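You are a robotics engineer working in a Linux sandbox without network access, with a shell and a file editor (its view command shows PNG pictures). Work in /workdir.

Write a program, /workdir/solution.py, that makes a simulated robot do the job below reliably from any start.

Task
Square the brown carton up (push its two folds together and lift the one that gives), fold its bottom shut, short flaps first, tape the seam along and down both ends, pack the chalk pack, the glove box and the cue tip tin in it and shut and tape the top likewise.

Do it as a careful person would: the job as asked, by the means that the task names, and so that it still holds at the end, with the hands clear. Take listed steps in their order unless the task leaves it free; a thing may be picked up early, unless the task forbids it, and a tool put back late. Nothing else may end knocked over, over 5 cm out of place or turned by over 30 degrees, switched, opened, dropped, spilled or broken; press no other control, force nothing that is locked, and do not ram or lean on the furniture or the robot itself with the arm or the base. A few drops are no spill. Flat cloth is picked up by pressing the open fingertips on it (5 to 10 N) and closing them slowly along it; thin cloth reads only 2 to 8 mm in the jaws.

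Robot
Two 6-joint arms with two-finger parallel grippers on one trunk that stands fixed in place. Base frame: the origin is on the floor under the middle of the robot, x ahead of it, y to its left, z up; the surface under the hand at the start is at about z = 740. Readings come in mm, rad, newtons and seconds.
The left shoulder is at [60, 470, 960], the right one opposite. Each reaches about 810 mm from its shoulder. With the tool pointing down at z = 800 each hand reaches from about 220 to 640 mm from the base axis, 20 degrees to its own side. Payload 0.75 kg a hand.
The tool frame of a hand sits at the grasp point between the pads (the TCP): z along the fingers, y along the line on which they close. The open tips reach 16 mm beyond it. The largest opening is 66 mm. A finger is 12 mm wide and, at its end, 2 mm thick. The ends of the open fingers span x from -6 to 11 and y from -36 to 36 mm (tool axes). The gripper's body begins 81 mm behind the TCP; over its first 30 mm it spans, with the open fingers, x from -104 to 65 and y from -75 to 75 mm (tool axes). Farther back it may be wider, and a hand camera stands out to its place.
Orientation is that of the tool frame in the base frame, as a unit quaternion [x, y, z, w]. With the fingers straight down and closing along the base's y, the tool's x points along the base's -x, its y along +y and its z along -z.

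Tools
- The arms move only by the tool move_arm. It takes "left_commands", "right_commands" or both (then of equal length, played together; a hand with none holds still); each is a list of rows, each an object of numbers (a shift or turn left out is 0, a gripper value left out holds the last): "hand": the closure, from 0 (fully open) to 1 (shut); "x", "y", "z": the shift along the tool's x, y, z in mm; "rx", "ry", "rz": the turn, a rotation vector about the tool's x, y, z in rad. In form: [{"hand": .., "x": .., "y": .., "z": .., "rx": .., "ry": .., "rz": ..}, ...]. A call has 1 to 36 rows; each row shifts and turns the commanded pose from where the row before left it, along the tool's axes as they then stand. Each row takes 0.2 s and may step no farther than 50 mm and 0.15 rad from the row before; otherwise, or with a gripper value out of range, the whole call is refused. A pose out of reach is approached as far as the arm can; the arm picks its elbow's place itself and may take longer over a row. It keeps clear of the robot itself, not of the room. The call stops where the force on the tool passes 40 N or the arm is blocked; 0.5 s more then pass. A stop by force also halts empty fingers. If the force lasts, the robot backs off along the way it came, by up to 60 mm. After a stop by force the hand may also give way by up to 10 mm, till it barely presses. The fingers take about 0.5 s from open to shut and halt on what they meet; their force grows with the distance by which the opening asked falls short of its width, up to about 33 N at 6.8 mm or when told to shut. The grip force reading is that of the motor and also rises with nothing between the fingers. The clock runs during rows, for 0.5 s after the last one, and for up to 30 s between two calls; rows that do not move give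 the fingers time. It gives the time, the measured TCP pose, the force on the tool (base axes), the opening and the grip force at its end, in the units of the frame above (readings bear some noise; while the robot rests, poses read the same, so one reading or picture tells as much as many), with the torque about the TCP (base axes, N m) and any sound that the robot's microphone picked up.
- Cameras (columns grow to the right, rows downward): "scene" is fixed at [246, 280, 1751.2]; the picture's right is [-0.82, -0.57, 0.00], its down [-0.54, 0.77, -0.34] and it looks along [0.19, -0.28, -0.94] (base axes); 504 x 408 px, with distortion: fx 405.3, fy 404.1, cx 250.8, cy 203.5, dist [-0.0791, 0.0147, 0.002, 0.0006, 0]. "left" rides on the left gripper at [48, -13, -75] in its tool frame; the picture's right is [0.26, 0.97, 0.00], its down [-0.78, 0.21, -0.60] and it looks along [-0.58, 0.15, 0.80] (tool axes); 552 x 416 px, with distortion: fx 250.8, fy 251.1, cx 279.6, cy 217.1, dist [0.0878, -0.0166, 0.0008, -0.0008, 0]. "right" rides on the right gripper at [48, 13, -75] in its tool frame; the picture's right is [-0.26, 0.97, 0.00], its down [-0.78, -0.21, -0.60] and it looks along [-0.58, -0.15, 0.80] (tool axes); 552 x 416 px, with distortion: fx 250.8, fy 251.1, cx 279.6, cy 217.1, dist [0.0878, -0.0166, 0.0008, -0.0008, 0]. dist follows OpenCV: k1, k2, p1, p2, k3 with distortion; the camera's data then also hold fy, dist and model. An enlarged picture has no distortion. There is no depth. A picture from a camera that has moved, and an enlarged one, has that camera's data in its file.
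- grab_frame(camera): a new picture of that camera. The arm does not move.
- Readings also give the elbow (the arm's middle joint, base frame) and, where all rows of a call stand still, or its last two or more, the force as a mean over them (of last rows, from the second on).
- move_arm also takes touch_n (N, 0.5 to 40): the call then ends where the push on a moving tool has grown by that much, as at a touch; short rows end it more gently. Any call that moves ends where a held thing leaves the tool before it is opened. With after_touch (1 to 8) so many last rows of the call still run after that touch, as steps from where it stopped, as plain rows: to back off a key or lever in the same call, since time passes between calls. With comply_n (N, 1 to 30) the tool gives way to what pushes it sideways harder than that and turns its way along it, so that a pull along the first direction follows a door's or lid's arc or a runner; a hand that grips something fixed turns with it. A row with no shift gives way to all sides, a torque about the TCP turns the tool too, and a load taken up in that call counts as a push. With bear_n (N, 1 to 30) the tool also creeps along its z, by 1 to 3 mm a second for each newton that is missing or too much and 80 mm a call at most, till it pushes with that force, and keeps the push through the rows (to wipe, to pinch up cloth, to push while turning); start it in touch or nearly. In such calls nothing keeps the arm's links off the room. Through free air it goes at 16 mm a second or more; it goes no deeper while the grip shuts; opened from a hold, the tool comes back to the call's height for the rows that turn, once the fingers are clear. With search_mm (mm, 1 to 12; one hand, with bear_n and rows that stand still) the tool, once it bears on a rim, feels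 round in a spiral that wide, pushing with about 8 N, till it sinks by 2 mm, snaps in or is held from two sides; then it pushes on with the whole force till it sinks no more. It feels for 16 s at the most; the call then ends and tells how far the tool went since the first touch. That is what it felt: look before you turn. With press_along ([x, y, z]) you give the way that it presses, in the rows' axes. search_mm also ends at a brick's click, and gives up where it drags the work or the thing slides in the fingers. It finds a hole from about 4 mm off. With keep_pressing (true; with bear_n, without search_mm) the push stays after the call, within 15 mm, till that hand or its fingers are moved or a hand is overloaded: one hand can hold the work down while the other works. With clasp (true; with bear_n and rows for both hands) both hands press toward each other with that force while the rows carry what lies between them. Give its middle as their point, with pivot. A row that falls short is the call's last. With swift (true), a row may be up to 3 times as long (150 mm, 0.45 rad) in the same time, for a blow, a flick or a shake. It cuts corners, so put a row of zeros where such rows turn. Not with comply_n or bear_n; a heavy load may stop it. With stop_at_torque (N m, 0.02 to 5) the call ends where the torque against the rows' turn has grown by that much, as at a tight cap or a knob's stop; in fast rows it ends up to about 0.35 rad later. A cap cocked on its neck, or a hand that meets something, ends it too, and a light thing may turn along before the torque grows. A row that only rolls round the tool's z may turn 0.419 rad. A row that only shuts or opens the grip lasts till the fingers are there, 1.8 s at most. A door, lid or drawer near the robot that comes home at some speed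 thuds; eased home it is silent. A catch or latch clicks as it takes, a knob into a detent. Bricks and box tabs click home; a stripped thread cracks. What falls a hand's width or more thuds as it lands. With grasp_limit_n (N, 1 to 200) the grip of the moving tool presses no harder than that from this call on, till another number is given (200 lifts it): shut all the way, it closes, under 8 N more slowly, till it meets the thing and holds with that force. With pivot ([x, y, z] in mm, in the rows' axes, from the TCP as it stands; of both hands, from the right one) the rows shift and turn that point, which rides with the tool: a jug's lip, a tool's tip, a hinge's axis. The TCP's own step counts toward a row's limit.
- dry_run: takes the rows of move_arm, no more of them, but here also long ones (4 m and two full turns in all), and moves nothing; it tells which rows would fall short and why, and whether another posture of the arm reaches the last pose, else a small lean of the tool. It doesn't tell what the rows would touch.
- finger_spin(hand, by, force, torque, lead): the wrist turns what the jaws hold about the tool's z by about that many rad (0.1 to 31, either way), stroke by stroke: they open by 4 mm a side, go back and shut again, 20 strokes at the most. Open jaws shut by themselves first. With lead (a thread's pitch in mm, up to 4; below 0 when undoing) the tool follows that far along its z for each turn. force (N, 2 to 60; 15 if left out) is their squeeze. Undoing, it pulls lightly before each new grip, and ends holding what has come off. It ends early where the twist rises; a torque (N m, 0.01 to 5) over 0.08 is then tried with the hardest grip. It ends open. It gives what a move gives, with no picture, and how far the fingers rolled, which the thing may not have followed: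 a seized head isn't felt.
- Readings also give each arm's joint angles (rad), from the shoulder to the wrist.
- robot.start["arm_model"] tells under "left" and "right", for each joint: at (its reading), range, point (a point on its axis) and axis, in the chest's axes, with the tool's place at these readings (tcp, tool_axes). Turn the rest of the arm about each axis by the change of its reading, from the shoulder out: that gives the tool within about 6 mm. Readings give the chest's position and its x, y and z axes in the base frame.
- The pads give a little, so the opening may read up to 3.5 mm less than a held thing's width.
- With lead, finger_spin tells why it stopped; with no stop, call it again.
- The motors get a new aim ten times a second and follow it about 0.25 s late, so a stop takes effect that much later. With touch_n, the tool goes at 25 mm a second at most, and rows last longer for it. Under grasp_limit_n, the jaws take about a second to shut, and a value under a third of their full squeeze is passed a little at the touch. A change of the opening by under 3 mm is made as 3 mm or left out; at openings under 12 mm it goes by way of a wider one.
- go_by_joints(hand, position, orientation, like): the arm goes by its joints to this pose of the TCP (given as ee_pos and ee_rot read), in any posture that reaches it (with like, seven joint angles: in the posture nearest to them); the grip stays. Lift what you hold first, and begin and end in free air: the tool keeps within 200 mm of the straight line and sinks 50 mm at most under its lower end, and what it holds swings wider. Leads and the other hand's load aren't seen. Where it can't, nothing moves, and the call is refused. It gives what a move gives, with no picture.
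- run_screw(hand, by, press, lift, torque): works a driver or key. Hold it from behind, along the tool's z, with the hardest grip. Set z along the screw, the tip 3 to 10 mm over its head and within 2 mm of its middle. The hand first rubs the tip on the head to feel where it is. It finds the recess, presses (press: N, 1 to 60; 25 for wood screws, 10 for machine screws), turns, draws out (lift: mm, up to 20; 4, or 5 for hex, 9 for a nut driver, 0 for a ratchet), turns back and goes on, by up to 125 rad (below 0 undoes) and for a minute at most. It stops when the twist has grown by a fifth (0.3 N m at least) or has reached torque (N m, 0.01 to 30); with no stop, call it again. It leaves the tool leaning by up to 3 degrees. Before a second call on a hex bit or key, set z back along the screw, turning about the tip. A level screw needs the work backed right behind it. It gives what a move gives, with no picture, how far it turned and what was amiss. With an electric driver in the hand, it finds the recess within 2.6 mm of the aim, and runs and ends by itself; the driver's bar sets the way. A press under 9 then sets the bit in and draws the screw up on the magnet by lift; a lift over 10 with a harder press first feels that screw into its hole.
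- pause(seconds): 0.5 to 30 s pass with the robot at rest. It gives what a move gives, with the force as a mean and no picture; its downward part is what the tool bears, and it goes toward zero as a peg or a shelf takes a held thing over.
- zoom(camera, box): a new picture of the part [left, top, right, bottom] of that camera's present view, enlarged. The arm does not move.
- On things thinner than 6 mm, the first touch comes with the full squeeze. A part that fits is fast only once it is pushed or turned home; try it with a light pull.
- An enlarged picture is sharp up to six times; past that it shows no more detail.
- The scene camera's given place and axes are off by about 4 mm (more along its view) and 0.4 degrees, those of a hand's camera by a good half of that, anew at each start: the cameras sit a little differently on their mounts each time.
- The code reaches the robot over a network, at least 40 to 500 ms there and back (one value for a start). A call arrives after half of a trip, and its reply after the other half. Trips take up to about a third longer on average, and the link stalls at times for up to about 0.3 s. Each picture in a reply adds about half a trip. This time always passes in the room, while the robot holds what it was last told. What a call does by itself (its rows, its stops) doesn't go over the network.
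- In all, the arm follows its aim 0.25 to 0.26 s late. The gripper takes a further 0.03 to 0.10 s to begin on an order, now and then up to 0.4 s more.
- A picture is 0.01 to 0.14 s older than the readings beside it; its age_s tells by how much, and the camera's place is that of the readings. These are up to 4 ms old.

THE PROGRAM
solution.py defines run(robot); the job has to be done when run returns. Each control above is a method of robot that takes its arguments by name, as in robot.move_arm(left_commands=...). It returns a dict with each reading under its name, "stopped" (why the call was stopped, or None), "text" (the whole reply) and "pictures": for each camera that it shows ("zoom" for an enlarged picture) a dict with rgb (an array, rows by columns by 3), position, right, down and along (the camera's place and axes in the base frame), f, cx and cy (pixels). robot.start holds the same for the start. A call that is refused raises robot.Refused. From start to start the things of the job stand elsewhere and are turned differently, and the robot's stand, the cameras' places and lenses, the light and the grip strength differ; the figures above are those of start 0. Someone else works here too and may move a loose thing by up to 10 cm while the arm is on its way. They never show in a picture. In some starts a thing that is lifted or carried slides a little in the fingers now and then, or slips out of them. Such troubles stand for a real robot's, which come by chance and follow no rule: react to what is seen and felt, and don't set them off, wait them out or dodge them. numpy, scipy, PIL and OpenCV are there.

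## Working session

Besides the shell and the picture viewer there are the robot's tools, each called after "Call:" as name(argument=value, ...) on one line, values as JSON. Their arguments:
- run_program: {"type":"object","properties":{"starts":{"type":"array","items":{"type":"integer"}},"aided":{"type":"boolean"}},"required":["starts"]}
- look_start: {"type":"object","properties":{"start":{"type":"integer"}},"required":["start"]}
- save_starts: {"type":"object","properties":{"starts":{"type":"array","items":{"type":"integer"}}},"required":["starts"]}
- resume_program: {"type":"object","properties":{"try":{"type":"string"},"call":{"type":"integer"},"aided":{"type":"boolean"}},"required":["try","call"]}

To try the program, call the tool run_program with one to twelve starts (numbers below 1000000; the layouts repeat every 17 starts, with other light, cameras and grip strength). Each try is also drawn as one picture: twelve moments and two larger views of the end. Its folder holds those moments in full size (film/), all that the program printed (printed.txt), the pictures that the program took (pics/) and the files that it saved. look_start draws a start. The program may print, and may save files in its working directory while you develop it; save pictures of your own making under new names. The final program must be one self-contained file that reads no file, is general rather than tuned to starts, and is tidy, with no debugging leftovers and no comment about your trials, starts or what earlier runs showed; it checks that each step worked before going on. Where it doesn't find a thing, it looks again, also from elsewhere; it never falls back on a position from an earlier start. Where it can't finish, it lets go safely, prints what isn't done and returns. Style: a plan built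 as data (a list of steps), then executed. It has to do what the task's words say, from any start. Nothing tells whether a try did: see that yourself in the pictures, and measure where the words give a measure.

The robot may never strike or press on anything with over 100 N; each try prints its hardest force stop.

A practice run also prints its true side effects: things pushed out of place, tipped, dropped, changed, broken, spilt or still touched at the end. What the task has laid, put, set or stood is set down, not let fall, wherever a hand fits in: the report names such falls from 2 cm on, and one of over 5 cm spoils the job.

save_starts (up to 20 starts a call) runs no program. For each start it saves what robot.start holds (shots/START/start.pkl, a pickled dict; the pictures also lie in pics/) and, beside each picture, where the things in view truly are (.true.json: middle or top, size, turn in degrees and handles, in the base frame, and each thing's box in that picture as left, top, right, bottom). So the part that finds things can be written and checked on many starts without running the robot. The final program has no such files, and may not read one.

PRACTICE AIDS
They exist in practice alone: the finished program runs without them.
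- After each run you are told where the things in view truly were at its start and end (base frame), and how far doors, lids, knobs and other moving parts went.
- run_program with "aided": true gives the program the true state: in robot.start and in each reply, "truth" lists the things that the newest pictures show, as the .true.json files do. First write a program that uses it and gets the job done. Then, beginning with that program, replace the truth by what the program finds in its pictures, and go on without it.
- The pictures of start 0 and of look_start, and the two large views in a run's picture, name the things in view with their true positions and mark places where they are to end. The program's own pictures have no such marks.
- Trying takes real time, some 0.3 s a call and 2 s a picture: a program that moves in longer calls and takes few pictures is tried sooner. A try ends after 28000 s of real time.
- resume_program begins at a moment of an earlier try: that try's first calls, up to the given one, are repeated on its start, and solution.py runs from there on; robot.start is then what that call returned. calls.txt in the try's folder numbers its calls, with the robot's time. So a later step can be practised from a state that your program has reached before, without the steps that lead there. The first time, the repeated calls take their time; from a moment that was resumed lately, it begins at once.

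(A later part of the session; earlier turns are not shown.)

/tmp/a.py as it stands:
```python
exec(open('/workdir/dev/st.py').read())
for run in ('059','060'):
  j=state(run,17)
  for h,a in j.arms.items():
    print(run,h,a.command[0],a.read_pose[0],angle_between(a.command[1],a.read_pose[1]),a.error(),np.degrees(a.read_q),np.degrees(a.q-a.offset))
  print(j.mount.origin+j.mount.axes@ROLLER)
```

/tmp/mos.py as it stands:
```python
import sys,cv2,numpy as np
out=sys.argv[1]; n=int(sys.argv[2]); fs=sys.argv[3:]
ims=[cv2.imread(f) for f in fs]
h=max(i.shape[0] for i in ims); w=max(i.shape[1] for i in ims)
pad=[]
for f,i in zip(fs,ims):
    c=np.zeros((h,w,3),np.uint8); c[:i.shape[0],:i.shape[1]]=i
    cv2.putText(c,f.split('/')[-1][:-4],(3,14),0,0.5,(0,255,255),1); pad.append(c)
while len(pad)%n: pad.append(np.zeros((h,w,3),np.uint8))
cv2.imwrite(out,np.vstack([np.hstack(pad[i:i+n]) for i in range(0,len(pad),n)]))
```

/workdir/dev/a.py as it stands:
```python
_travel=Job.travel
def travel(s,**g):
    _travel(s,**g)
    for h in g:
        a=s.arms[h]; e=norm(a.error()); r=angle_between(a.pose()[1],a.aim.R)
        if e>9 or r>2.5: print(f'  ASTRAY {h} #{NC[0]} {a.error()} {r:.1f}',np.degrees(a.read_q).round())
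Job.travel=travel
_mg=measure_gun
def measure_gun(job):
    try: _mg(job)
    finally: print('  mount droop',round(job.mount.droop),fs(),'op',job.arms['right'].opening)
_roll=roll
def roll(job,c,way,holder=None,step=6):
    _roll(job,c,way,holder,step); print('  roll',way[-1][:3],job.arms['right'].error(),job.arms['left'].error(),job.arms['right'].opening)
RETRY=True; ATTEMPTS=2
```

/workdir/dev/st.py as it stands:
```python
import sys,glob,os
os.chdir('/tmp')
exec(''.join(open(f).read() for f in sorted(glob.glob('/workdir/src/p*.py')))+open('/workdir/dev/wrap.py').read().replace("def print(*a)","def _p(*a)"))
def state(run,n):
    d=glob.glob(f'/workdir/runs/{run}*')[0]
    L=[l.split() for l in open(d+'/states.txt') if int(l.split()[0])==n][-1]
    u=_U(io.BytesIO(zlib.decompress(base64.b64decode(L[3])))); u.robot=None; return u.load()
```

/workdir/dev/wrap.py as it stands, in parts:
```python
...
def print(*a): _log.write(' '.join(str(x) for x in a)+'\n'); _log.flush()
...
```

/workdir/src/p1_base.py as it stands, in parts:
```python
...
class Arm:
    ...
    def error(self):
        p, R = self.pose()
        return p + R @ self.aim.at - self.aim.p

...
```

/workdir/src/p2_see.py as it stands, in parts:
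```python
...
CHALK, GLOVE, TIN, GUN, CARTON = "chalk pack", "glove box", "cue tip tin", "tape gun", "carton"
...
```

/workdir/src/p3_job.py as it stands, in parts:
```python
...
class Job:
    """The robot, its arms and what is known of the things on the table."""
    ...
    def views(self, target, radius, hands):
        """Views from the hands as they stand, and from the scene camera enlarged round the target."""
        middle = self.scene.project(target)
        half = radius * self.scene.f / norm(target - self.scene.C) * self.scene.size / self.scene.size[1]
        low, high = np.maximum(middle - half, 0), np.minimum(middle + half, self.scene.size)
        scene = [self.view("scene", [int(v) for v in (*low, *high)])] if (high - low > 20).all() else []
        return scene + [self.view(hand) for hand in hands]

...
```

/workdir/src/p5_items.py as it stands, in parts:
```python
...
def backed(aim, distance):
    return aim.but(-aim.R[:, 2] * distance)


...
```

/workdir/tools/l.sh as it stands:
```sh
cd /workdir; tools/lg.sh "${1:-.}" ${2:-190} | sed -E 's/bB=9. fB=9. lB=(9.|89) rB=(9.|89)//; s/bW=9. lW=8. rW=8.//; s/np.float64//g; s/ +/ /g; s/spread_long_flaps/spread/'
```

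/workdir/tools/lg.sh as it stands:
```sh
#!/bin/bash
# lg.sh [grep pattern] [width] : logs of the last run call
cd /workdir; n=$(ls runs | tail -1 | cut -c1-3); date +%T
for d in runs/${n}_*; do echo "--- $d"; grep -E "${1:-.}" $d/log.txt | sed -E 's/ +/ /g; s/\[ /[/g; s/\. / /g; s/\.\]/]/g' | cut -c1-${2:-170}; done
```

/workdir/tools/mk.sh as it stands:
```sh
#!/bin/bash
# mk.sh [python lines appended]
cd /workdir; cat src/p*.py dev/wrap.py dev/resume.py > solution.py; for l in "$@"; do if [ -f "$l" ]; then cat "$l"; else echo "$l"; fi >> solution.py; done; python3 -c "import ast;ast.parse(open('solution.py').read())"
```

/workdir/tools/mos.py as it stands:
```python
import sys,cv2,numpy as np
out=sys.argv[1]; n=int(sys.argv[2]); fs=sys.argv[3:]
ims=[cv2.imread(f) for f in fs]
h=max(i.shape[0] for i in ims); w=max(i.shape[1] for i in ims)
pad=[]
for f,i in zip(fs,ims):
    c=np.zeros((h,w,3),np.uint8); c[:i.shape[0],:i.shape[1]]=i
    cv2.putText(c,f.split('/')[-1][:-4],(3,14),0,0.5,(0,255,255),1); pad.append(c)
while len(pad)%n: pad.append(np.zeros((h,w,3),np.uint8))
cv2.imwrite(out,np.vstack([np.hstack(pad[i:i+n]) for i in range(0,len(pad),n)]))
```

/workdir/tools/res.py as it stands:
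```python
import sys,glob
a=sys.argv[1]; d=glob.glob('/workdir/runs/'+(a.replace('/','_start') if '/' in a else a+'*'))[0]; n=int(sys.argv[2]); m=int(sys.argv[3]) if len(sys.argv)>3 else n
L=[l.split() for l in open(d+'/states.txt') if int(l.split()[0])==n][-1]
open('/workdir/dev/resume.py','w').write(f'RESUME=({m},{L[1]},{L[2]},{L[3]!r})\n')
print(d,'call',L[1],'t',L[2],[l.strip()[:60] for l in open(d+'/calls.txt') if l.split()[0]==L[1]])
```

Call:
run_program(starts=[3,15,6,12], aided=true)

```text
start 3: the program ran to its end; ended at 1086 s after 580 calls; force stops 0; side effects: none; picture: runs/074_start3/film.png
truly, at the start (base frame, mm): brown carton middle [405.0, -55.0, 742.0], turned -90.0 degrees; chalk pack middle [589.0, 180.0, 753.0], turned 60.0 degrees; brown carton inside top [360.0, -55.0, 818.0], turned -90.0 degrees; glove box middle [482.0, 286.0, 756.0], turned -53.0 degrees; cue tip tin middle [297.0, 103.0, 752.0], turned 47.0 degrees; brown carton back bottom flap middle [316.0, -205.0, 751.0], turned to 0.0 degrees (shut 90.0, open 0.0); brown carton back wall middle [405.0, -205.0, 751.0], turned to 178.0 degrees (shut 90.0, open 0.0); brown carton front bottom flap middle [316.0, -55.0, 742.0], turned to 0.0 degrees (shut 90.0, open 0.0); brown carton left bottom flap middle [320.0, -20.0, 748.0], turned to 0.0 degrees (shut 90.0, open 0.0); brown carton left wall middle [405.0, -20.0, 748.0], turned to 2.0 degrees (shut 90.0, open 0.0); brown carton back top flap middle [494.0, -205.0, 751.0], turned to 0.0 degrees (shut 90.0, open 0.0); brown carton front top flap middle [494.0, -55.0, 742.0], turned to 0.0 degrees (shut 90.0, open 0.0); brown carton left top flap middle [490.0, -20.0, 748.0], turned to 0.0 degrees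 (shut 90.0, open 0.0); red tape gun middle [434.0, -463.0, 769.0], turned 5.0 degrees
truly, at the end (base frame, mm): brown carton middle [359.0, -39.0, 792.0], turned 5.0 degrees; brown carton back top flap middle [376.0, -154.0, 843.0], turned to 90.2 degrees (shut 90.0, open 0.0); brown carton left top flap middle [296.0, -120.0, 839.0], turned to 89.9 degrees (shut 90.0, open 0.0); brown carton front top flap middle [363.0, -77.0, 843.0], turned to 90.2 degrees (shut 90.0, open 0.0); brown carton back wall middle [379.0, -192.0, 792.0], turned to 92.6 degrees (shut 90.0, open 0.0); brown carton right top flap middle [443.0, -111.0, 839.0], turned to 89.9 degrees (shut 90.0, open 0.0); brown carton left wall middle [258.0, -125.0, 792.0], turned to 87.4 degrees (shut 90.0, open 0.0); brown carton right wall middle [481.0, -106.0, 792.0], turned to 87.4 degrees (shut 90.0, open 0.0)
truly, parts that move: brown carton back bottom flap turns from 90 (shut) to 0 (open) degrees: 0 at the start, 0 to 90.4 on the way, 90 at the end; brown carton back wall turns from 90 (shut) to 0 (open) degrees: 178 at the start, 45 to 178 on the way, 92.6 at the end; brown carton front bottom flap turns from 90 (shut) to 0 (open) degrees: 0 at the start, -1.7 to 90.3 on the way, 90 at the end; brown carton left bottom flap turns from 90 (shut) to 0 (open) degrees: 0 at the start, 0 to 150.8 on the way, 89.7 at the end; brown carton left wall turns from 90 (shut) to 0 (open) degrees: 2 at the start, 2 to 135 on the way, 87.4 at the end; brown carton back top flap turns from 90 (shut) to 0 (open) degrees: 0 at the start, -44.2 to 90.3 on the way, 90.2 at the end; brown carton front top flap turns from 90 (shut) to 0 (open) degrees: 0 at the start, -47.2 to 90.3 on the way, 90.2 at the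 end; brown carton left top flap turns from 90 (shut) to 0 (open) degrees: 0 at the start, 0 to 150.6 on the way, 89.9 at the end

start 15: the program ran to its end; ended at 186 s after 116 calls; force stops 0; side effects: none; picture: runs/074_start15/film.png
truly, at the start (base frame, mm): brown carton middle [455.0, -55.0, 742.0], turned -90.0 degrees; chalk pack middle [643.0, 159.0, 753.0], turned -134.0 degrees; brown carton inside top [410.0, -55.0, 818.0], turned -90.0 degrees; glove box middle [472.0, 116.0, 756.0], turned -47.0 degrees; cue tip tin middle [387.0, 232.0, 752.0], turned -81.0 degrees; brown carton front bottom flap middle [366.0, -55.0, 742.0], turned to 0.0 degrees (shut 90.0, open 0.0); brown carton back bottom flap middle [366.0, -205.0, 751.0], turned to 0.0 degrees (shut 90.0, open 0.0); brown carton left bottom flap middle [370.0, -20.0, 748.0], turned to 0.0 degrees (shut 90.0, open 0.0); brown carton back wall middle [455.0, -205.0, 751.0], turned to 178.0 degrees (shut 90.0, open 0.0); brown carton left wall middle [455.0, -20.0, 748.0], turned to 2.0 degrees (shut 90.0, open 0.0); brown carton front top flap middle [544.0, -55.0, 742.0], turned to 0.0 degrees (shut 90.0, open 0.0); brown carton left top flap middle [540.0, -20.0, 748.0], turned to 0.0 degrees (shut 90.0, open 0.0); brown carton back top flap middle [544.0, -205.0, 751.0], turned to 0.0 degrees (shut 90.0, open 0.0); red tape gun middle [484.0, -463.0, 769.0], turned 5.0 degrees; leaflet middle [829.0, -130.0, 873.0], turned -90.0 degrees
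truly, at the end (base frame, mm): brown carton middle [455.0, -55.0, 742.0], turned -90.0 degrees; chalk pack middle [658.0, 137.0, 753.0], turned -161.0 degrees; brown carton inside top [410.0, -55.0, 818.0], turned -90.0 degrees; glove box middle [517.0, 220.0, 756.0], turned -60.0 degrees; cue tip tin middle [387.0, 232.0, 752.0], turned -81.0 degrees; red tape gun middle [484.0, -463.0, 769.0], turned 5.0 degrees; brown carton left bottom flap middle [370.0, -20.0, 748.0], turned to 0.0 degrees (shut 90.0, open 0.0); brown carton left wall middle [455.0, -20.0, 748.0], turned to 2.0 degrees (shut 90.0, open 0.0); brown carton front bottom flap middle [366.0, -55.0, 742.0], turned to 0.0 degrees (shut 90.0, open 0.0); brown carton left top flap middle [540.0, -20.0, 748.0], turned to 0.0 degrees (shut 90.0, open 0.0); brown carton right bottom flap middle [370.0, -240.0, 744.0], turned to -0.0 degrees (shut 90.0, open 0.0); brown carton front top flap middle [544.0, -55.0, 742.0], turned to 0.0 degrees (shut 90.0, open 0.0); brown carton back bottom flap middle [366.0, -205.0, 751.0], turned to 0.0 degrees (shut 90.0, open 0.0); brown carton right wall middle [455.0, -240.0, 744.0], turned to 2.0 degrees (shut 90.0, open 0.0); brown carton back wall middle [455.0, -205.0, 751.0], turned to 178.0 degrees (shut 90.0, open 0.0)
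truly, parts that move: brown carton front bottom flap turns from 90 (shut) to 0 (open) degrees: 0 at the start, 0 to 0 on the way, 0 at the end; brown carton back bottom flap turns from 90 (shut) to 0 (open) degrees: 0 at the start, 0 to 0 on the way, 0 at the end; brown carton left bottom flap turns from 90 (shut) to 0 (open) degrees: 0 at the start, 0 to 0 on the way, 0 at the end; brown carton back wall turns from 90 (shut) to 0 (open) degrees: 178 at the start, 178 to 178 on the way, 178 at the end; brown carton left wall turns from 90 (shut) to 0 (open) degrees: 2 at the start, 2 to 2 on the way, 2 at the end; brown carton front top flap turns from 90 (shut) to 0 (open) degrees: 0 at the start, 0 to 0 on the way, 0 at the end; brown carton left top flap turns from 90 (shut) to 0 (open) degrees: 0 at the start, 0 to 0 on the way, 0 at the end; brown carton back top flap turns from 90 (shut) to 0 (open) degrees: 0 at the start, 0 to 0 on the way, 0 at the end

start 6: the program ran to its end; ended at 1112 s after 495 calls; force stops 0; side effects: none; picture: runs/074_start6/film.png
truly, at the start (base frame, mm): brown carton middle [455.0, -55.0, 742.0], turned -90.0 degrees; chalk pack middle [668.0, 146.0, 753.0], turned 9.0 degrees; brown carton inside top [410.0, -55.0, 818.0], turned -90.0 degrees; glove box middle [440.0, 253.0, 756.0], turned 138.0 degrees; cue tip tin middle [547.0, 111.0, 752.0], turned -84.0 degrees; brown carton front bottom flap middle [366.0, -55.0, 742.0], turned to 0.0 degrees (shut 90.0, open 0.0); brown carton left bottom flap middle [370.0, -20.0, 748.0], turned to 0.0 degrees (shut 90.0, open 0.0); brown carton back bottom flap middle [366.0, -205.0, 751.0], turned to 0.0 degrees (shut 90.0, open 0.0); brown carton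 left wall middle [455.0, -20.0, 748.0], turned to 2.0 degrees (shut 90.0, open 0.0); brown carton back wall middle [455.0, -205.0, 751.0], turned to 178.0 degrees (shut 90.0, open 0.0); brown carton left top flap middle [540.0, -20.0, 748.0], turned to 0.0 degrees (shut 90.0, open 0.0); brown carton front top flap middle [544.0, -55.0, 742.0], turned to 0.0 degrees (shut 90.0, open 0.0); brown carton back top flap middle [544.0, -205.0, 751.0], turned to 0.0 degrees (shut 90.0, open 0.0)
truly, at the end (base frame, mm): brown carton middle [386.0, -186.0, 792.0], turned -175.0 degrees; brown carton front top flap middle [383.0, -148.0, 843.0], turned to 90.3 degrees (shut 90.0, open 0.0); brown carton right top flap middle [305.0, -116.0, 839.0], turned to 90.3 degrees (shut 90.0, open 0.0); brown carton back top flap middle [374.0, -71.0, 843.0], turned to 90.3 degrees (shut 90.0, open 0.0); brown carton left top flap middle [452.0, -103.0, 839.0], turned to 90.3 degrees (shut 90.0, open 0.0); brown carton right wall middle [267.0, -120.0, 792.0], turned to 89.4 degrees (shut 90.0, open 0.0); brown carton back wall middle [371.0, -33.0, 792.0], turned to 90.6 degrees (shut 90.0, open 0.0); brown carton left wall middle [490.0, -99.0, 792.0], turned to 89.4 degrees (shut 90.0, open 0.0)
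truly, parts that move: brown carton front bottom flap turns from 90 (shut) to 0 (open) degrees: 0 at the start, -1.3 to 90.4 on the way, 90 at the end; brown carton left bottom flap turns from 90 (shut) to 0 (open) degrees: 0 at the start, 0 to 150.1 on the way, 89.7 at the end; brown carton back bottom flap turns from 90 (shut) to 0 (open) degrees: 0 at the start, 0 to 90.3 on the way, 90 at the end; brown carton left wall turns from 90 (shut) to 0 (open) degrees: 2 at the start, 2 to 135 on the way, 89.4 at the end; brown carton back wall turns from 90 (shut) to 0 (open) degrees: 178 at the start, 45 to 178 on the way, 90.6 at the end; brown carton left top flap turns from 90 (shut) to 0 (open) degrees: 0 at the start, 0 to 149.2 on the way, 90.3 at the end; brown carton front top flap turns from 90 (shut) to 0 (open) degrees: 0 at the start, -50.8 to 90.3 on the way, 90.3 at the end; brown carton back top flap turns from 90 (shut) to 0 (open) degrees: 0 at the start, -51.9 to 90.3 on the way, 90.3 at the end

start 12: the program ran to its end; ended at 795 s after 444 calls; force stops 1, the hardest at 43 N; side effects: none; picture: runs/074_start12/film.png
truly, at the start (base frame, mm): chalk pack middle [553.0, 269.0, 753.0], turned -41.0 degrees; brown carton inside top [422.0, -120.0, 818.0], turned -101.0 degrees; glove box middle [413.0, 80.0, 756.0], turned -8.0 degrees; cue tip tin middle [390.0, 193.0, 752.0], turned -8.0 degrees; brown carton left bottom flap middle [389.0, -78.0, 748.0], turned to 0.0 degrees (shut 90.0, open 0.0); brown carton front bottom flap middle [378.0, -112.0, 742.0], turned to 0.0 degrees (shut 90.0, open 0.0); brown carton back bottom flap middle [349.0, -259.0, 751.0], turned to 0.0 degrees (shut 90.0, open 0.0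); brown carton left wall middle [472.0, -95.0, 748.0], turned to 2.0 degrees (shut 90.0, open 0.0); brown carton back wall middle [436.0, -276.0, 751.0], turned to 178.0 degrees (shut 90.0, open 0.0); brown carton left top flap middle [555.0, -111.0, 748.0], turned to 0.0 degrees (shut 90.0, open 0.0); brown carton front top flap middle [552.0, -147.0, 742.0], turned to 0.0 degrees (shut 90.0, open 0.0); brown carton back top flap middle [523.0, -294.0, 751.0], turned to 0.0 degrees (shut 90.0, open 0.0)
truly, at the end (base frame, mm): brown carton middle [374.0, -183.0, 792.0], turned -175.0 degrees; brown carton front top flap middle [370.0, -145.0, 843.0], turned to 90.3 degrees (shut 90.0, open 0.0); brown carton right top flap middle [291.0, -113.0, 838.0], turned to 91.1 degrees (shut 90.0, open 0.0); brown carton back top flap middle [359.0, -69.0, 843.0], turned to 90.4 degrees (shut 90.0, open 0.0); brown carton left top flap middle [438.0, -101.0, 839.0], turned to 90.7 degrees (shut 90.0, open 0.0); brown carton right wall middle [253.0, -117.0, 792.0], turned to 88.3 degrees (shut 90.0, open 0.0); brown carton back wall middle [355.0, -31.0, 792.0], turned to 91.7 degrees (shut 90.0, open 0.0); brown carton left wall middle [476.0, -96.0, 792.0], turned to 88.3 degrees (shut 90.0, open 0.0)
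truly, parts that move: brown carton left bottom flap turns from 90 (shut) to 0 (open) degrees: 0 at the start, 0 to 149.7 on the way, 89.7 at the end; brown carton front bottom flap turns from 90 (shut) to 0 (open) degrees: 0 at the start, -2.1 to 90.3 on the way, 90 at the end; brown carton back bottom flap turns from 90 (shut) to 0 (open) degrees: 0 at the start, 0 to 90.3 on the way, 90 at the end; brown carton left wall turns from 90 (shut) to 0 (open) degrees: 2 at the start, 2 to 135 on the way, 88.3 at the end; brown carton back wall turns from 90 (shut) to 0 (open) degrees: 178 at the start, 45 to 178 on the way, 91.7 at the end; brown carton left top flap turns from 90 (shut) to 0 (open) degrees: 0 at the start, 0 to 149.4 on the way, 90.7 at the end; brown carton front top flap turns from 90 (shut) to 0 (open) degrees: 0 at the start, -49.1 to 90.3 on the way, 90.3 at the end; brown carton back top flap turns from 90 (shut) to 0 (open) degrees: 0 at the start, -50.2 to 90.4 on the way, 90.4 at the end
```

```bash
cd /workdir; tools/l.sh "==|Setback|GAVE|EXC|STOP|SHORT|REJECT|mount|roll \(-126|SOUND.*(snap|thud)|trims" 150 | sed -E 's/^== ([0-9]+) [a-z].* t=([0-9]+) #([0-9]+)/[\1 t\2 #\3]/' | tr '\n' ' ' | sed -E 's/(---|Setback|mount|carton|STOP)/\n\1/g'
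```

```text
18:50:20 
--- runs/074_start12 [0 t0 #0]  trims 37 res 0.22 err [3.8 0.6 -0.4] [0 -0.1 -0.1 0 -0.9 -2.1] [0.7 0 -0.1 -2 -1.3 -1.6] [1 t112 #80] [2 t137 #96] [3 t183 #118] [4 t206 #132] [5 t230 #146] [6 t276 #173]  
mount droop 79 n7 s0.78 d1.7 op 21.7  roll (-126, -44, 55) [0.3 -0.5 0 ] [1.1 0.1 3.1] 22.8  SOUND heard 349.8 snap  roll (-126, -44, 33) [-3.6 2.1 4.2] [1.1 0.2 3.1] 22.8 [7 t360 #203] [8 t386 #212] [9 t396 #228] [10 t424 #246] [11 t451 #260] [12 t482 #281]  
STOP 495.1 stopped in row 9 (left hand): the force on the tool passed its limit at 43 N (the readings are from after the stop); the commanded pose is 
Setback while trying to pack the glove box: a move was stopped: stopped in row 9 (left hand): the force on the tool passed its limit at 43 N (the read [13 t548 #319] [14 t583 #341] [15 t627 #369] [16 t674 #396]  
mount droop 82 n24 s0.73 d1.1 op 21.7  roll (-126, -44, 55) [0.4 -3 -1.2] [-0.5 0.6 2.9] 22.9  SOUND heard 748.1 snap  roll (-126, -44, 33) [-3.5 0.2 1.1] [-0.5 0.6 2.8] 22.8 [17 t758 #426] [18 t784 #435] [19 t791 #443] == end t=795 #444 
--- runs/074_start15 [0 t0 #0]  trims 37 res 0.19 err None [0.2 0 -0 -1.4 -1.2 -0.1] [1.2 0.4 -0.4 -3.1 -0.7 3.1] [1 t127 #80] 
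Setback while trying to clear the work area: out of reach: chalk pack 
Setback while trying to clear the work area: out of reach: chalk pack GAVE UP 
--- runs/074_start3 [0 t0 #0]  trims 37 res 0.20 err [-0.6 3.3 0.2] [0 0.3 0.3 2 0.8 -2 ] [1.1 0.1 -0.1 -1.3 -1 2 ] [1 t109 #80] [2 t171 #116] [3 t218 #138] [4 t238 #152] [5 t263 #166] [6 t315 #193]  
mount droop 77 n9 s0.60 d2.6 op 21.7  SOUND heard 385.7 rip, snap, rip  roll (-126, -44, 55) [-2 -0.3 -0.3] [0.5 0.7 2.3] 23.0  SOUND heard 389.5 snap  roll (-126, -44, 33) [-7.1 2.3 3.2] [0.6 0.6 2.2] 22.8 [7 t399 #223] [8 t427 #232]  
mount droop 71 n15 s0.88 d1.5 op 21.7  SOUND heard 510.9 rip, snap, rip  roll (-126, -44, 55) [-1.5 1.4 0.6] [2.2 1.8 2.1] 23.0  SOUND heard 514.7 snap  roll (-126, -44, 33) [-6.4 3.3 3.2] [2.3 1.9 2.1] 22.8 
Setback while trying to check the bottom's tape: no tape on the near end  
mount droop 74 n5 s0.45 d1.6 op 21.7  roll (-126, -44, 55) [-2.1 0.4 1.6] [2.1 0.9 2.4] 22.8  SOUND heard 650.6 rip, snap  roll (-126, -44, 33) [-7.1 2.8 4.1] [2.2 1.3 2.3] 22.8 [9 t698 #376] [10 t727 #394] [11 t755 #408] [12 t787 #429] [13 t834 #455] [14 t871 #477] [15 t916 #505] [16 t964 #532]  
mount droop 71 n16 s0.80 d1.6 op 21.7  roll (-126, -44, 55) [-2.3 1.2 2.9] [3 2.7 2.1] 23.0  SOUND heard 1038.6 rip, snap  roll (-126, -44, 33) [-7.7 3.2 2.6] [3.2 2.8 2 ] 23.0 [17 t1048 #562] [18 t1076 #571] [19 t1082 #579] == end t=1086 #580 
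--- runs/074_start6 [0 t0 #0]  trims 37 res 0.23 err [-7.5 -0.6 0 ] [1.2 -0.4 0.1 -3.7 2.7 -2.8] [-0.8 0 -0.1 1.9 2.5 0.4] [1 t134 #80] [2 t194 #109] [3 t248 #131] [4 t274 #145] [5 t303 #159] [6 t360 #186]  
mount droop 74 n19 s0.76 d1.6 op 21.8  SOUND heard 440.2 rip, snap, rip  roll (-126, -44, 55) [-2.3 -2.4 -2.7] [2.1 0 2.6] 22.9  SOUND heard 444.5 snap  roll (-126, -44, 33) [-4.8 -0.4 2.6] [2.2 0.2 2.5] 22.9 [7 t455 #216] [8 t484 #225]  
mount droop 76 n23 s0.85 d1.6 op 21.8  roll (-126, -44, 55) [0.4 -4.8 1 ] [2.6 1.1 2.5] 22.9  SOUND heard 588.2 snap  roll (-126, -44, 33) [-3.3 -1.8 4.1] [2.7 1.2 2.5] 22.9 [9 t637 #289] [10 t671 #307] [11 t704 #321] [12 t754 #343] [13 t819 #370] [14 t863 #392] [15 t916 #420] [16 t974 #447]  
mount droop 74 n25 s0.76 d1.6 op 21.8  roll (-126, -44, 55) [2.9 -4.7 1.1] [1.9 1.9 2.3] 22.9  SOUND heard 1058.2 snap  roll (-126, -44, 33) [-0.9 -1.9 2.3] [2 1.9 2.2] 22.9 [17 t1069 #477] [18 t1097 #486] [19 t1107 #494] == end t=1112 #495 
```

```bash
cd /workdir; grep -A14 "== 12" runs/074_start12/log.txt | sed -E 's/bB=9. fB=9. lB=(9.|89) rB=(9.|89)//; s/ +/ /g' | cut -c1-330; grep -E "^(28[5-9]|29[0-6]) " runs/074_start12/calls.txt | tr '\n' ';'; grep -A40 "== 1 " runs/074_start15/log.txt | sed -E 's/ +/ /g' | cut -c1-130; cat runs/074_start12/texts.txt | cut -c1-700
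```

```text
== 12 pack the glove box t=482 #281
 carton #285 [400.7 -21.9 0.6 88.2 -26.2 0.6 -26.1 -1.6] n315 s0.95 d1.3 err [ 6.4 0.9 -0.4] fB=90 lB=90 bt=-26 ft=-26 bW=92 lW=88 rW=88 ch[-34. -19. 760.]
 cue tip tin #288 [391.9 215.3 0. ] n81 s1.00 d1.5 err [2.9 1.3 0. ] 
 glove box #288 [312.4 279.7 0.4] n74 s1.00 d1.5 err [ 3.4 3.7 -0.6] 
 glove box #291 [312.8 276.6 0.4] n64 s1.00 d1.2 err [ 3.8 0.6 -0.6] 
 STOP 495.1 stopped in row 9 (left hand): the force on the tool passed its limit at 43 N (the readings are from after the stop); the commanded pose is now the measured one
Setback while trying to pack the glove box: a move was stopped: stopped in row 9 (left hand): the force on the tool passed its limit at 43 N (the readings are from after the stop); the commanded pose is now the measured one
 carton #297 [400.9 -22.2 0.6 88.4 -26.2 0.8 -25.9 -1.5] n311 s0.98 d1.3 err [ 6.6 0.5 -0.4] fB=90 lB=90 bt=-26 ft=-26 bW=92 lW=88 rW=88 ch[-35. -18. 760.]
 cue tip tin #300 [391.7 215.4 -0. ] n81 s1.00 d1.5 err [ 2.7 1.4 -0. ] 
 glove box #300 [388.3 288.1 0.2] n63 s0.76 d1.5 err [3.3 1.1 0.2] 
 glove box #303 [387.3 288.2 0.1] n102 s1.00 d0.8 err [2.3 1.2 0.1] 
 carton #309 [399.8 -20.3 0.8 88.3 -26.6 0.6 -24.3 -2.4] n173 s0.99 d1.9 err [ 5.5 2.4 -0.2] bt=-26 ft=-26 bW=92 lW=88 rW=88 gl[ -4. -16. 950.] ch[-35. -17. 760.]
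 ASTRAY left #318 [ -0.1 1.7 -10.7] 1.4 [-61. 43. 48. 15. 87. 84.]
== 13 pack the cue tip tin t=548 #319
 carton #323 [400.6 -17.1 -1.2 88.2 -26.1 0.5 -26.1 -1.8] n312 s0.95 d1.3 err [ 7. 0.7 -0.2] fB=90 lB=90 bt=-26 ft=-26 bW=92 lW=88 rW=88 gl[-17. -8. 760.] ch[-89. -16. 760.]
285 486.0 s grab_frame;286 488.4 s move_arm;287 488.5 s zoom;288 488.7 s grab_frame;289 492.2 s move_arm;290 492.3 s zoom;291 492.5 s grab_frame;292 495.1 s move_arm;293 498.2 s move_arm;294 502.2 s move_arm;295 502.3 s zoom;296 502.4 s grab_frame;== 1 clear the work area t=127 #80
 cue tip tin #83 [390.5 230.5 0. ] n45 s1.00 d1.5 err [ 3.5 -1.5 -0. ] 
 glove box #83 [475.1 114.1 -46.7] n108 s0.87 d1.8 err [ 3.1 -1.9 0.3] 
 chalk pack #83 [649.4 157.8 45.1] n168 s1.00 d2.1 err [ 6.4 -1.2 -0.9] 
 glove box #86 [475. 114.7 -47. ] n108 s1.00 d0.9 err [ 3. -1.3 0. ] 
 glove box #93 [397.1 107.9 -57.7] n82 s0.80 d1.6 err [ 3.1 -1.1 -0.7] 
 glove box #96 [396.9 107.9 -57.6] n85 s0.94 d1.0 err [ 2.9 -1.1 -0.6] 
 cue tip tin #106 [390.7 230.7 0. ] n44 s1.00 d1.6 err [ 3.7 -1.3 0. ] 
 glove box #106 [521.1 218.5 -60.1] n74 s1.00 d1.8 err [ 4.1 -1.5 -0.1] 
 chalk pack #106 [649.5 158.1 45.1] n165 s0.98 d2.1 err [ 6.5 -0.9 -0.9] 
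 chalk pack #109 [646.9 155.7 45.2] n129 s0.85 d0.8 err [ 3.9 -3.3 -0.8] 
 cue tip tin #113 [390.5 230.5 0. ] n45 s1.00 d1.5 err [ 3.5 -1.5 0. ] 
 glove box #113 [520.8 218.6 -60.3] n73 s1.00 d1.8 err [ 3.8 -1.4 -0.3] 
 chalk pack #113 [664.7 135.3 19.4] n143 s0.85 d2.2 err [ 6.7 -1.7 0.4] 
Setback while trying to clear the work area: out of reach: chalk pack
 cue tip tin #116 [390.5 230.5 0. ] n45 s1.00 d1.5 err [ 3.5 -1.5 -0. ] 
 glove box #116 [520.9 218.5 -60.1] n73 s1.00 d1.8 err [ 3.9 -1.5 -0.1] 
 chalk pack #116 [664.8 135.3 19.4] n144 s0.85 d2.2 err [ 6.8 -1.7 0.4] 
Setback while trying to clear the work area: out of reach: chalk pack
GAVE UPcat: runs/074_start12/texts.txt: No such file or directory
```

```bash
cd /workdir; cat > dev/pk.py <<'E'
_mv=Job.move
def move(s,step=35,hold=0,**k):
    import inspect
    if inspect.stack()[1].function=='pick_up' and step==(25,8):
        g=k['left'][-1]
        for d in (80,60,45,35,25,15,7,0):
            try: _mv(s,25 if d>30 else 8,0,left=backed(g,d))
            finally:
                s.views(g.p,110,()); t=T[GLOVE]; a=s.arms['left']; print('  d',d,s.robot.t,t['centre'],t['yaw'],NC[0]-t['n'],a.error(),s.robot.last['left_ft_force'],np.degrees(a.read_q).round())
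    else: _mv(s,step,hold,**k)
Job.move=move
RETRY=False
E
python3 tools/res.py 074/12 12; tools/mk.sh dev/a.py dev/pk.py "LAST=12"
```

```text
/workdir/runs/074_start12 call 281 t 482.2 ['281 482.5 s grab_frame']
```

Call:
resume_program(try="074_start12", call=281, aided=true)

```text
start 12: the program ran to its end; ended at 501 s after 27 calls; force stops 1, the hardest at 40 N; side effects: away glove is still touched; picture: runs/075_start12/film.png
truly, at the start (base frame, mm): chalk pack middle [553.0, 269.0, 753.0], turned -41.0 degrees; brown carton inside top [422.0, -120.0, 818.0], turned -101.0 degrees; glove box middle [413.0, 80.0, 756.0], turned -8.0 degrees; cue tip tin middle [390.0, 193.0, 752.0], turned -8.0 degrees; brown carton left bottom flap middle [389.0, -78.0, 748.0], turned to 0.0 degrees (shut 90.0, open 0.0); brown carton front bottom flap middle [378.0, -112.0, 742.0], turned to 0.0 degrees (shut 90.0, open 0.0); brown carton back bottom flap middle [349.0, -259.0, 751.0], turned to 0.0 degrees (shut 90.0, open 0.0); brown carton left wall middle [472.0, -95.0, 748.0], turned to 2.0 degrees (shut 90.0, open 0.0); brown carton back wall middle [436.0, -276.0, 751.0], turned to 178.0 degrees (shut 90.0, open 0.0); brown carton left top flap middle [555.0, -111.0, 748.0], turned to 0.0 degrees (shut 90.0, open 0.0); brown carton front top flap middle [552.0, -147.0, 742.0], turned to 0.0 degrees (shut 90.0, open 0.0); brown carton back top flap middle [523.0, -294.0, 751.0], turned to 0.0 degrees (shut 90.0, open 0.0)
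truly, at the end (base frame, mm): brown carton middle [393.0, 54.0, 792.0], turned 1.0 degrees; chalk pack middle [366.0, -40.0, 760.0], turned -91.0 degrees; brown carton inside top [394.0, -23.0, 748.0], turned 1.0 degrees; glove box middle [384.0, 288.0, 756.0], turned 0.0 degrees; cue tip tin middle [389.0, 214.0, 752.0], turned -9.0 degrees; brown carton front top flap middle [392.0, 70.0, 877.0], turned to -25.8 degrees (shut 90.0, open 0.0); brown carton front bottom flap middle [393.0, 16.0, 742.0], turned to 90.2 degrees (shut 90.0, open 0.0); brown carton left bottom flap middle [322.0, -23.0, 746.0], turned to 89.9 degrees (shut 90.0, open 0.0); brown carton left wall middle [284.0, -25.0, 792.0], turned to 88.3 degrees (shut 90.0, open 0.0); brown carton left top flap middle [284.0, -25.0, 877.0], turned to -0.0 degrees (shut 90.0, open 0.0); brown carton right bottom flap middle [469.0, -23.0, 746.0], turned to 89.9 degrees (shut 90.0, open 0.0); brown carton back top flap middle [399.0, -117.0, 877.0], turned to -26.5 degrees (shut 90.0, open 0.0); brown carton right wall middle [508.0, -22.0, 792.0], turned to 88.3 degrees (shut 90.0, open 0.0); brown carton back bottom flap middle [398.0, -62.0, 742.0], turned to 90.0 degrees (shut 90.0, open 0.0); brown carton right top flap middle [508.0, -22.0, 877.0], turned to -0.0 degrees (shut 90.0, open 0.0); brown carton back wall middle [399.0, -100.0, 792.0], turned to 91.7 degrees (shut 90.0, open 0.0)
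truly, parts that move: brown carton left bottom flap turns from 90 (shut) to 0 (open) degrees: 0 at the start, 0 to 149.7 on the way, 89.9 at the end; brown carton front bottom flap turns from 90 (shut) to 0 (open) degrees: 0 at the start, -2.1 to 90.3 on the way, 90.2 at the end; brown carton back bottom flap turns from 90 (shut) to 0 (open) degrees: 0 at the start, 0 to 90.3 on the way, 90 at the end; brown carton left wall turns from 90 (shut) to 0 (open) degrees: 2 at the start, 2 to 135 on the way, 88.3 at the end; brown carton back wall turns from 90 (shut) to 0 (open) degrees: 178 at the start, 45 to 178 on the way, 91.7 at the end; brown carton left top flap turns from 90 (shut) to 0 (open) degrees: 0 at the start, 0 to 0 on the way, -0 at the end; brown carton front top flap turns from 90 (shut) to 0 (open) degrees: 0 at the start, -49.1 to 4.3 on the way, -25.8 at the end; brown carton back top flap turns from 90 (shut) to 0 (open) degrees: 0 at the start, -50.2 to 0.8 on the way, -26.5 at the end
```

```bash
cd /workdir; tools/l.sh . 200
```

```text
19:04:03
--- runs/075_start12
== 12 pack the glove box t=482 #282
 carton #286 [400.8 -21.8 0.6 88.2 -26 0.8 -26.4 -1.5] n322 s0.96 d1.3 err [6.4 0.9 -0.4] fB=90 lB=90 bt=-26 ft=-26 ch[-34 -19 760]
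 cue tip tin #289 [391.6 215.3 0 ] n81 s1.00 d1.5 err [2.6 1.3 0 ] 
 glove box #289 [312.1 279.8 0.4] n75 s1.00 d1.5 err [3.1 3.8 -0.6] 
 glove box #292 [313.1 276.7 0.3] n66 s1.00 d1.1 err [4.1 0.7 -0.7] 
 d 80 493.5 [342.0, 288.0, 756.0] 1.0 0 [-0.8 -4.3 1.2] [-2.2, 2.0, 2.7] [-55 1 144 53 29 -99]
 d 60 494.4 [363.0, 296.0, 756.0] 0.0 0 [-0.9 -4.8 1.8] [-2.6, 2.3, 1.3] [-53 6 143 60 26 -105]
 d 45 495.4 [363.0, 296.0, 756.0] 0.0 0 [-0.9 -4.9 1.9] [-2.7, 2.7, 2.2] [-52 9 143 66 24 -110]
 d 35 496.3 [363.0, 296.0, 756.0] 0.0 0 [-0.3 -5.9 1.2] [-2.2, 3.5, 2.5] [-51 11 142 70 23 -115]
 d 25 497.5 [363.0, 296.0, 756.0] 0.0 0 [-0.7 -6.5 0.7] [-2.6, 1.9, 2.7] [-51 14 141 75 23 -119]
 d 15 498.6 [369.0, 293.0, 756.0] 0.0 0 [3.2 -9.3 6.7] [-8.7, 4.9, 18.7] [-50 15 140 78 22 -122]
 d 7 499.6 [377.0, 291.0, 755.0] 0.0 0 [6.6 -11.7 13.7] [-11.6, 4.3, 27.7] [-49 16 140 83 22 -126]
 STOP 500.9 stopped in row 1 (left hand): the force on the tool passed its limit at 40 N (the readings are from after the stop); the commanded pose is now the measured one
 d 0 500.9 [384.0, 288.0, 756.0] 0.0 0 [0 0 0] [-2.2, 0.5, 4.2] [-49 17 139 87 23 -129]
pack <pick_up <move <move <play 
EXC <run_path>.Setback: a move was stopped: stopped in row 1 (left hand): the force on the tool passed its limit at 40 N (the readings are from after the stop); the commanded pose is now the measured 
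```

```bash
cd /workdir; p=runs/075_start12/pics; f=$(ls $p/*.png | tail -10); python3 tools/mos.py /tmp/m.png 4 $(echo $f | cut -d' ' -f1,3,4,7,8,9,10,2)
```

```text
(no output)
```

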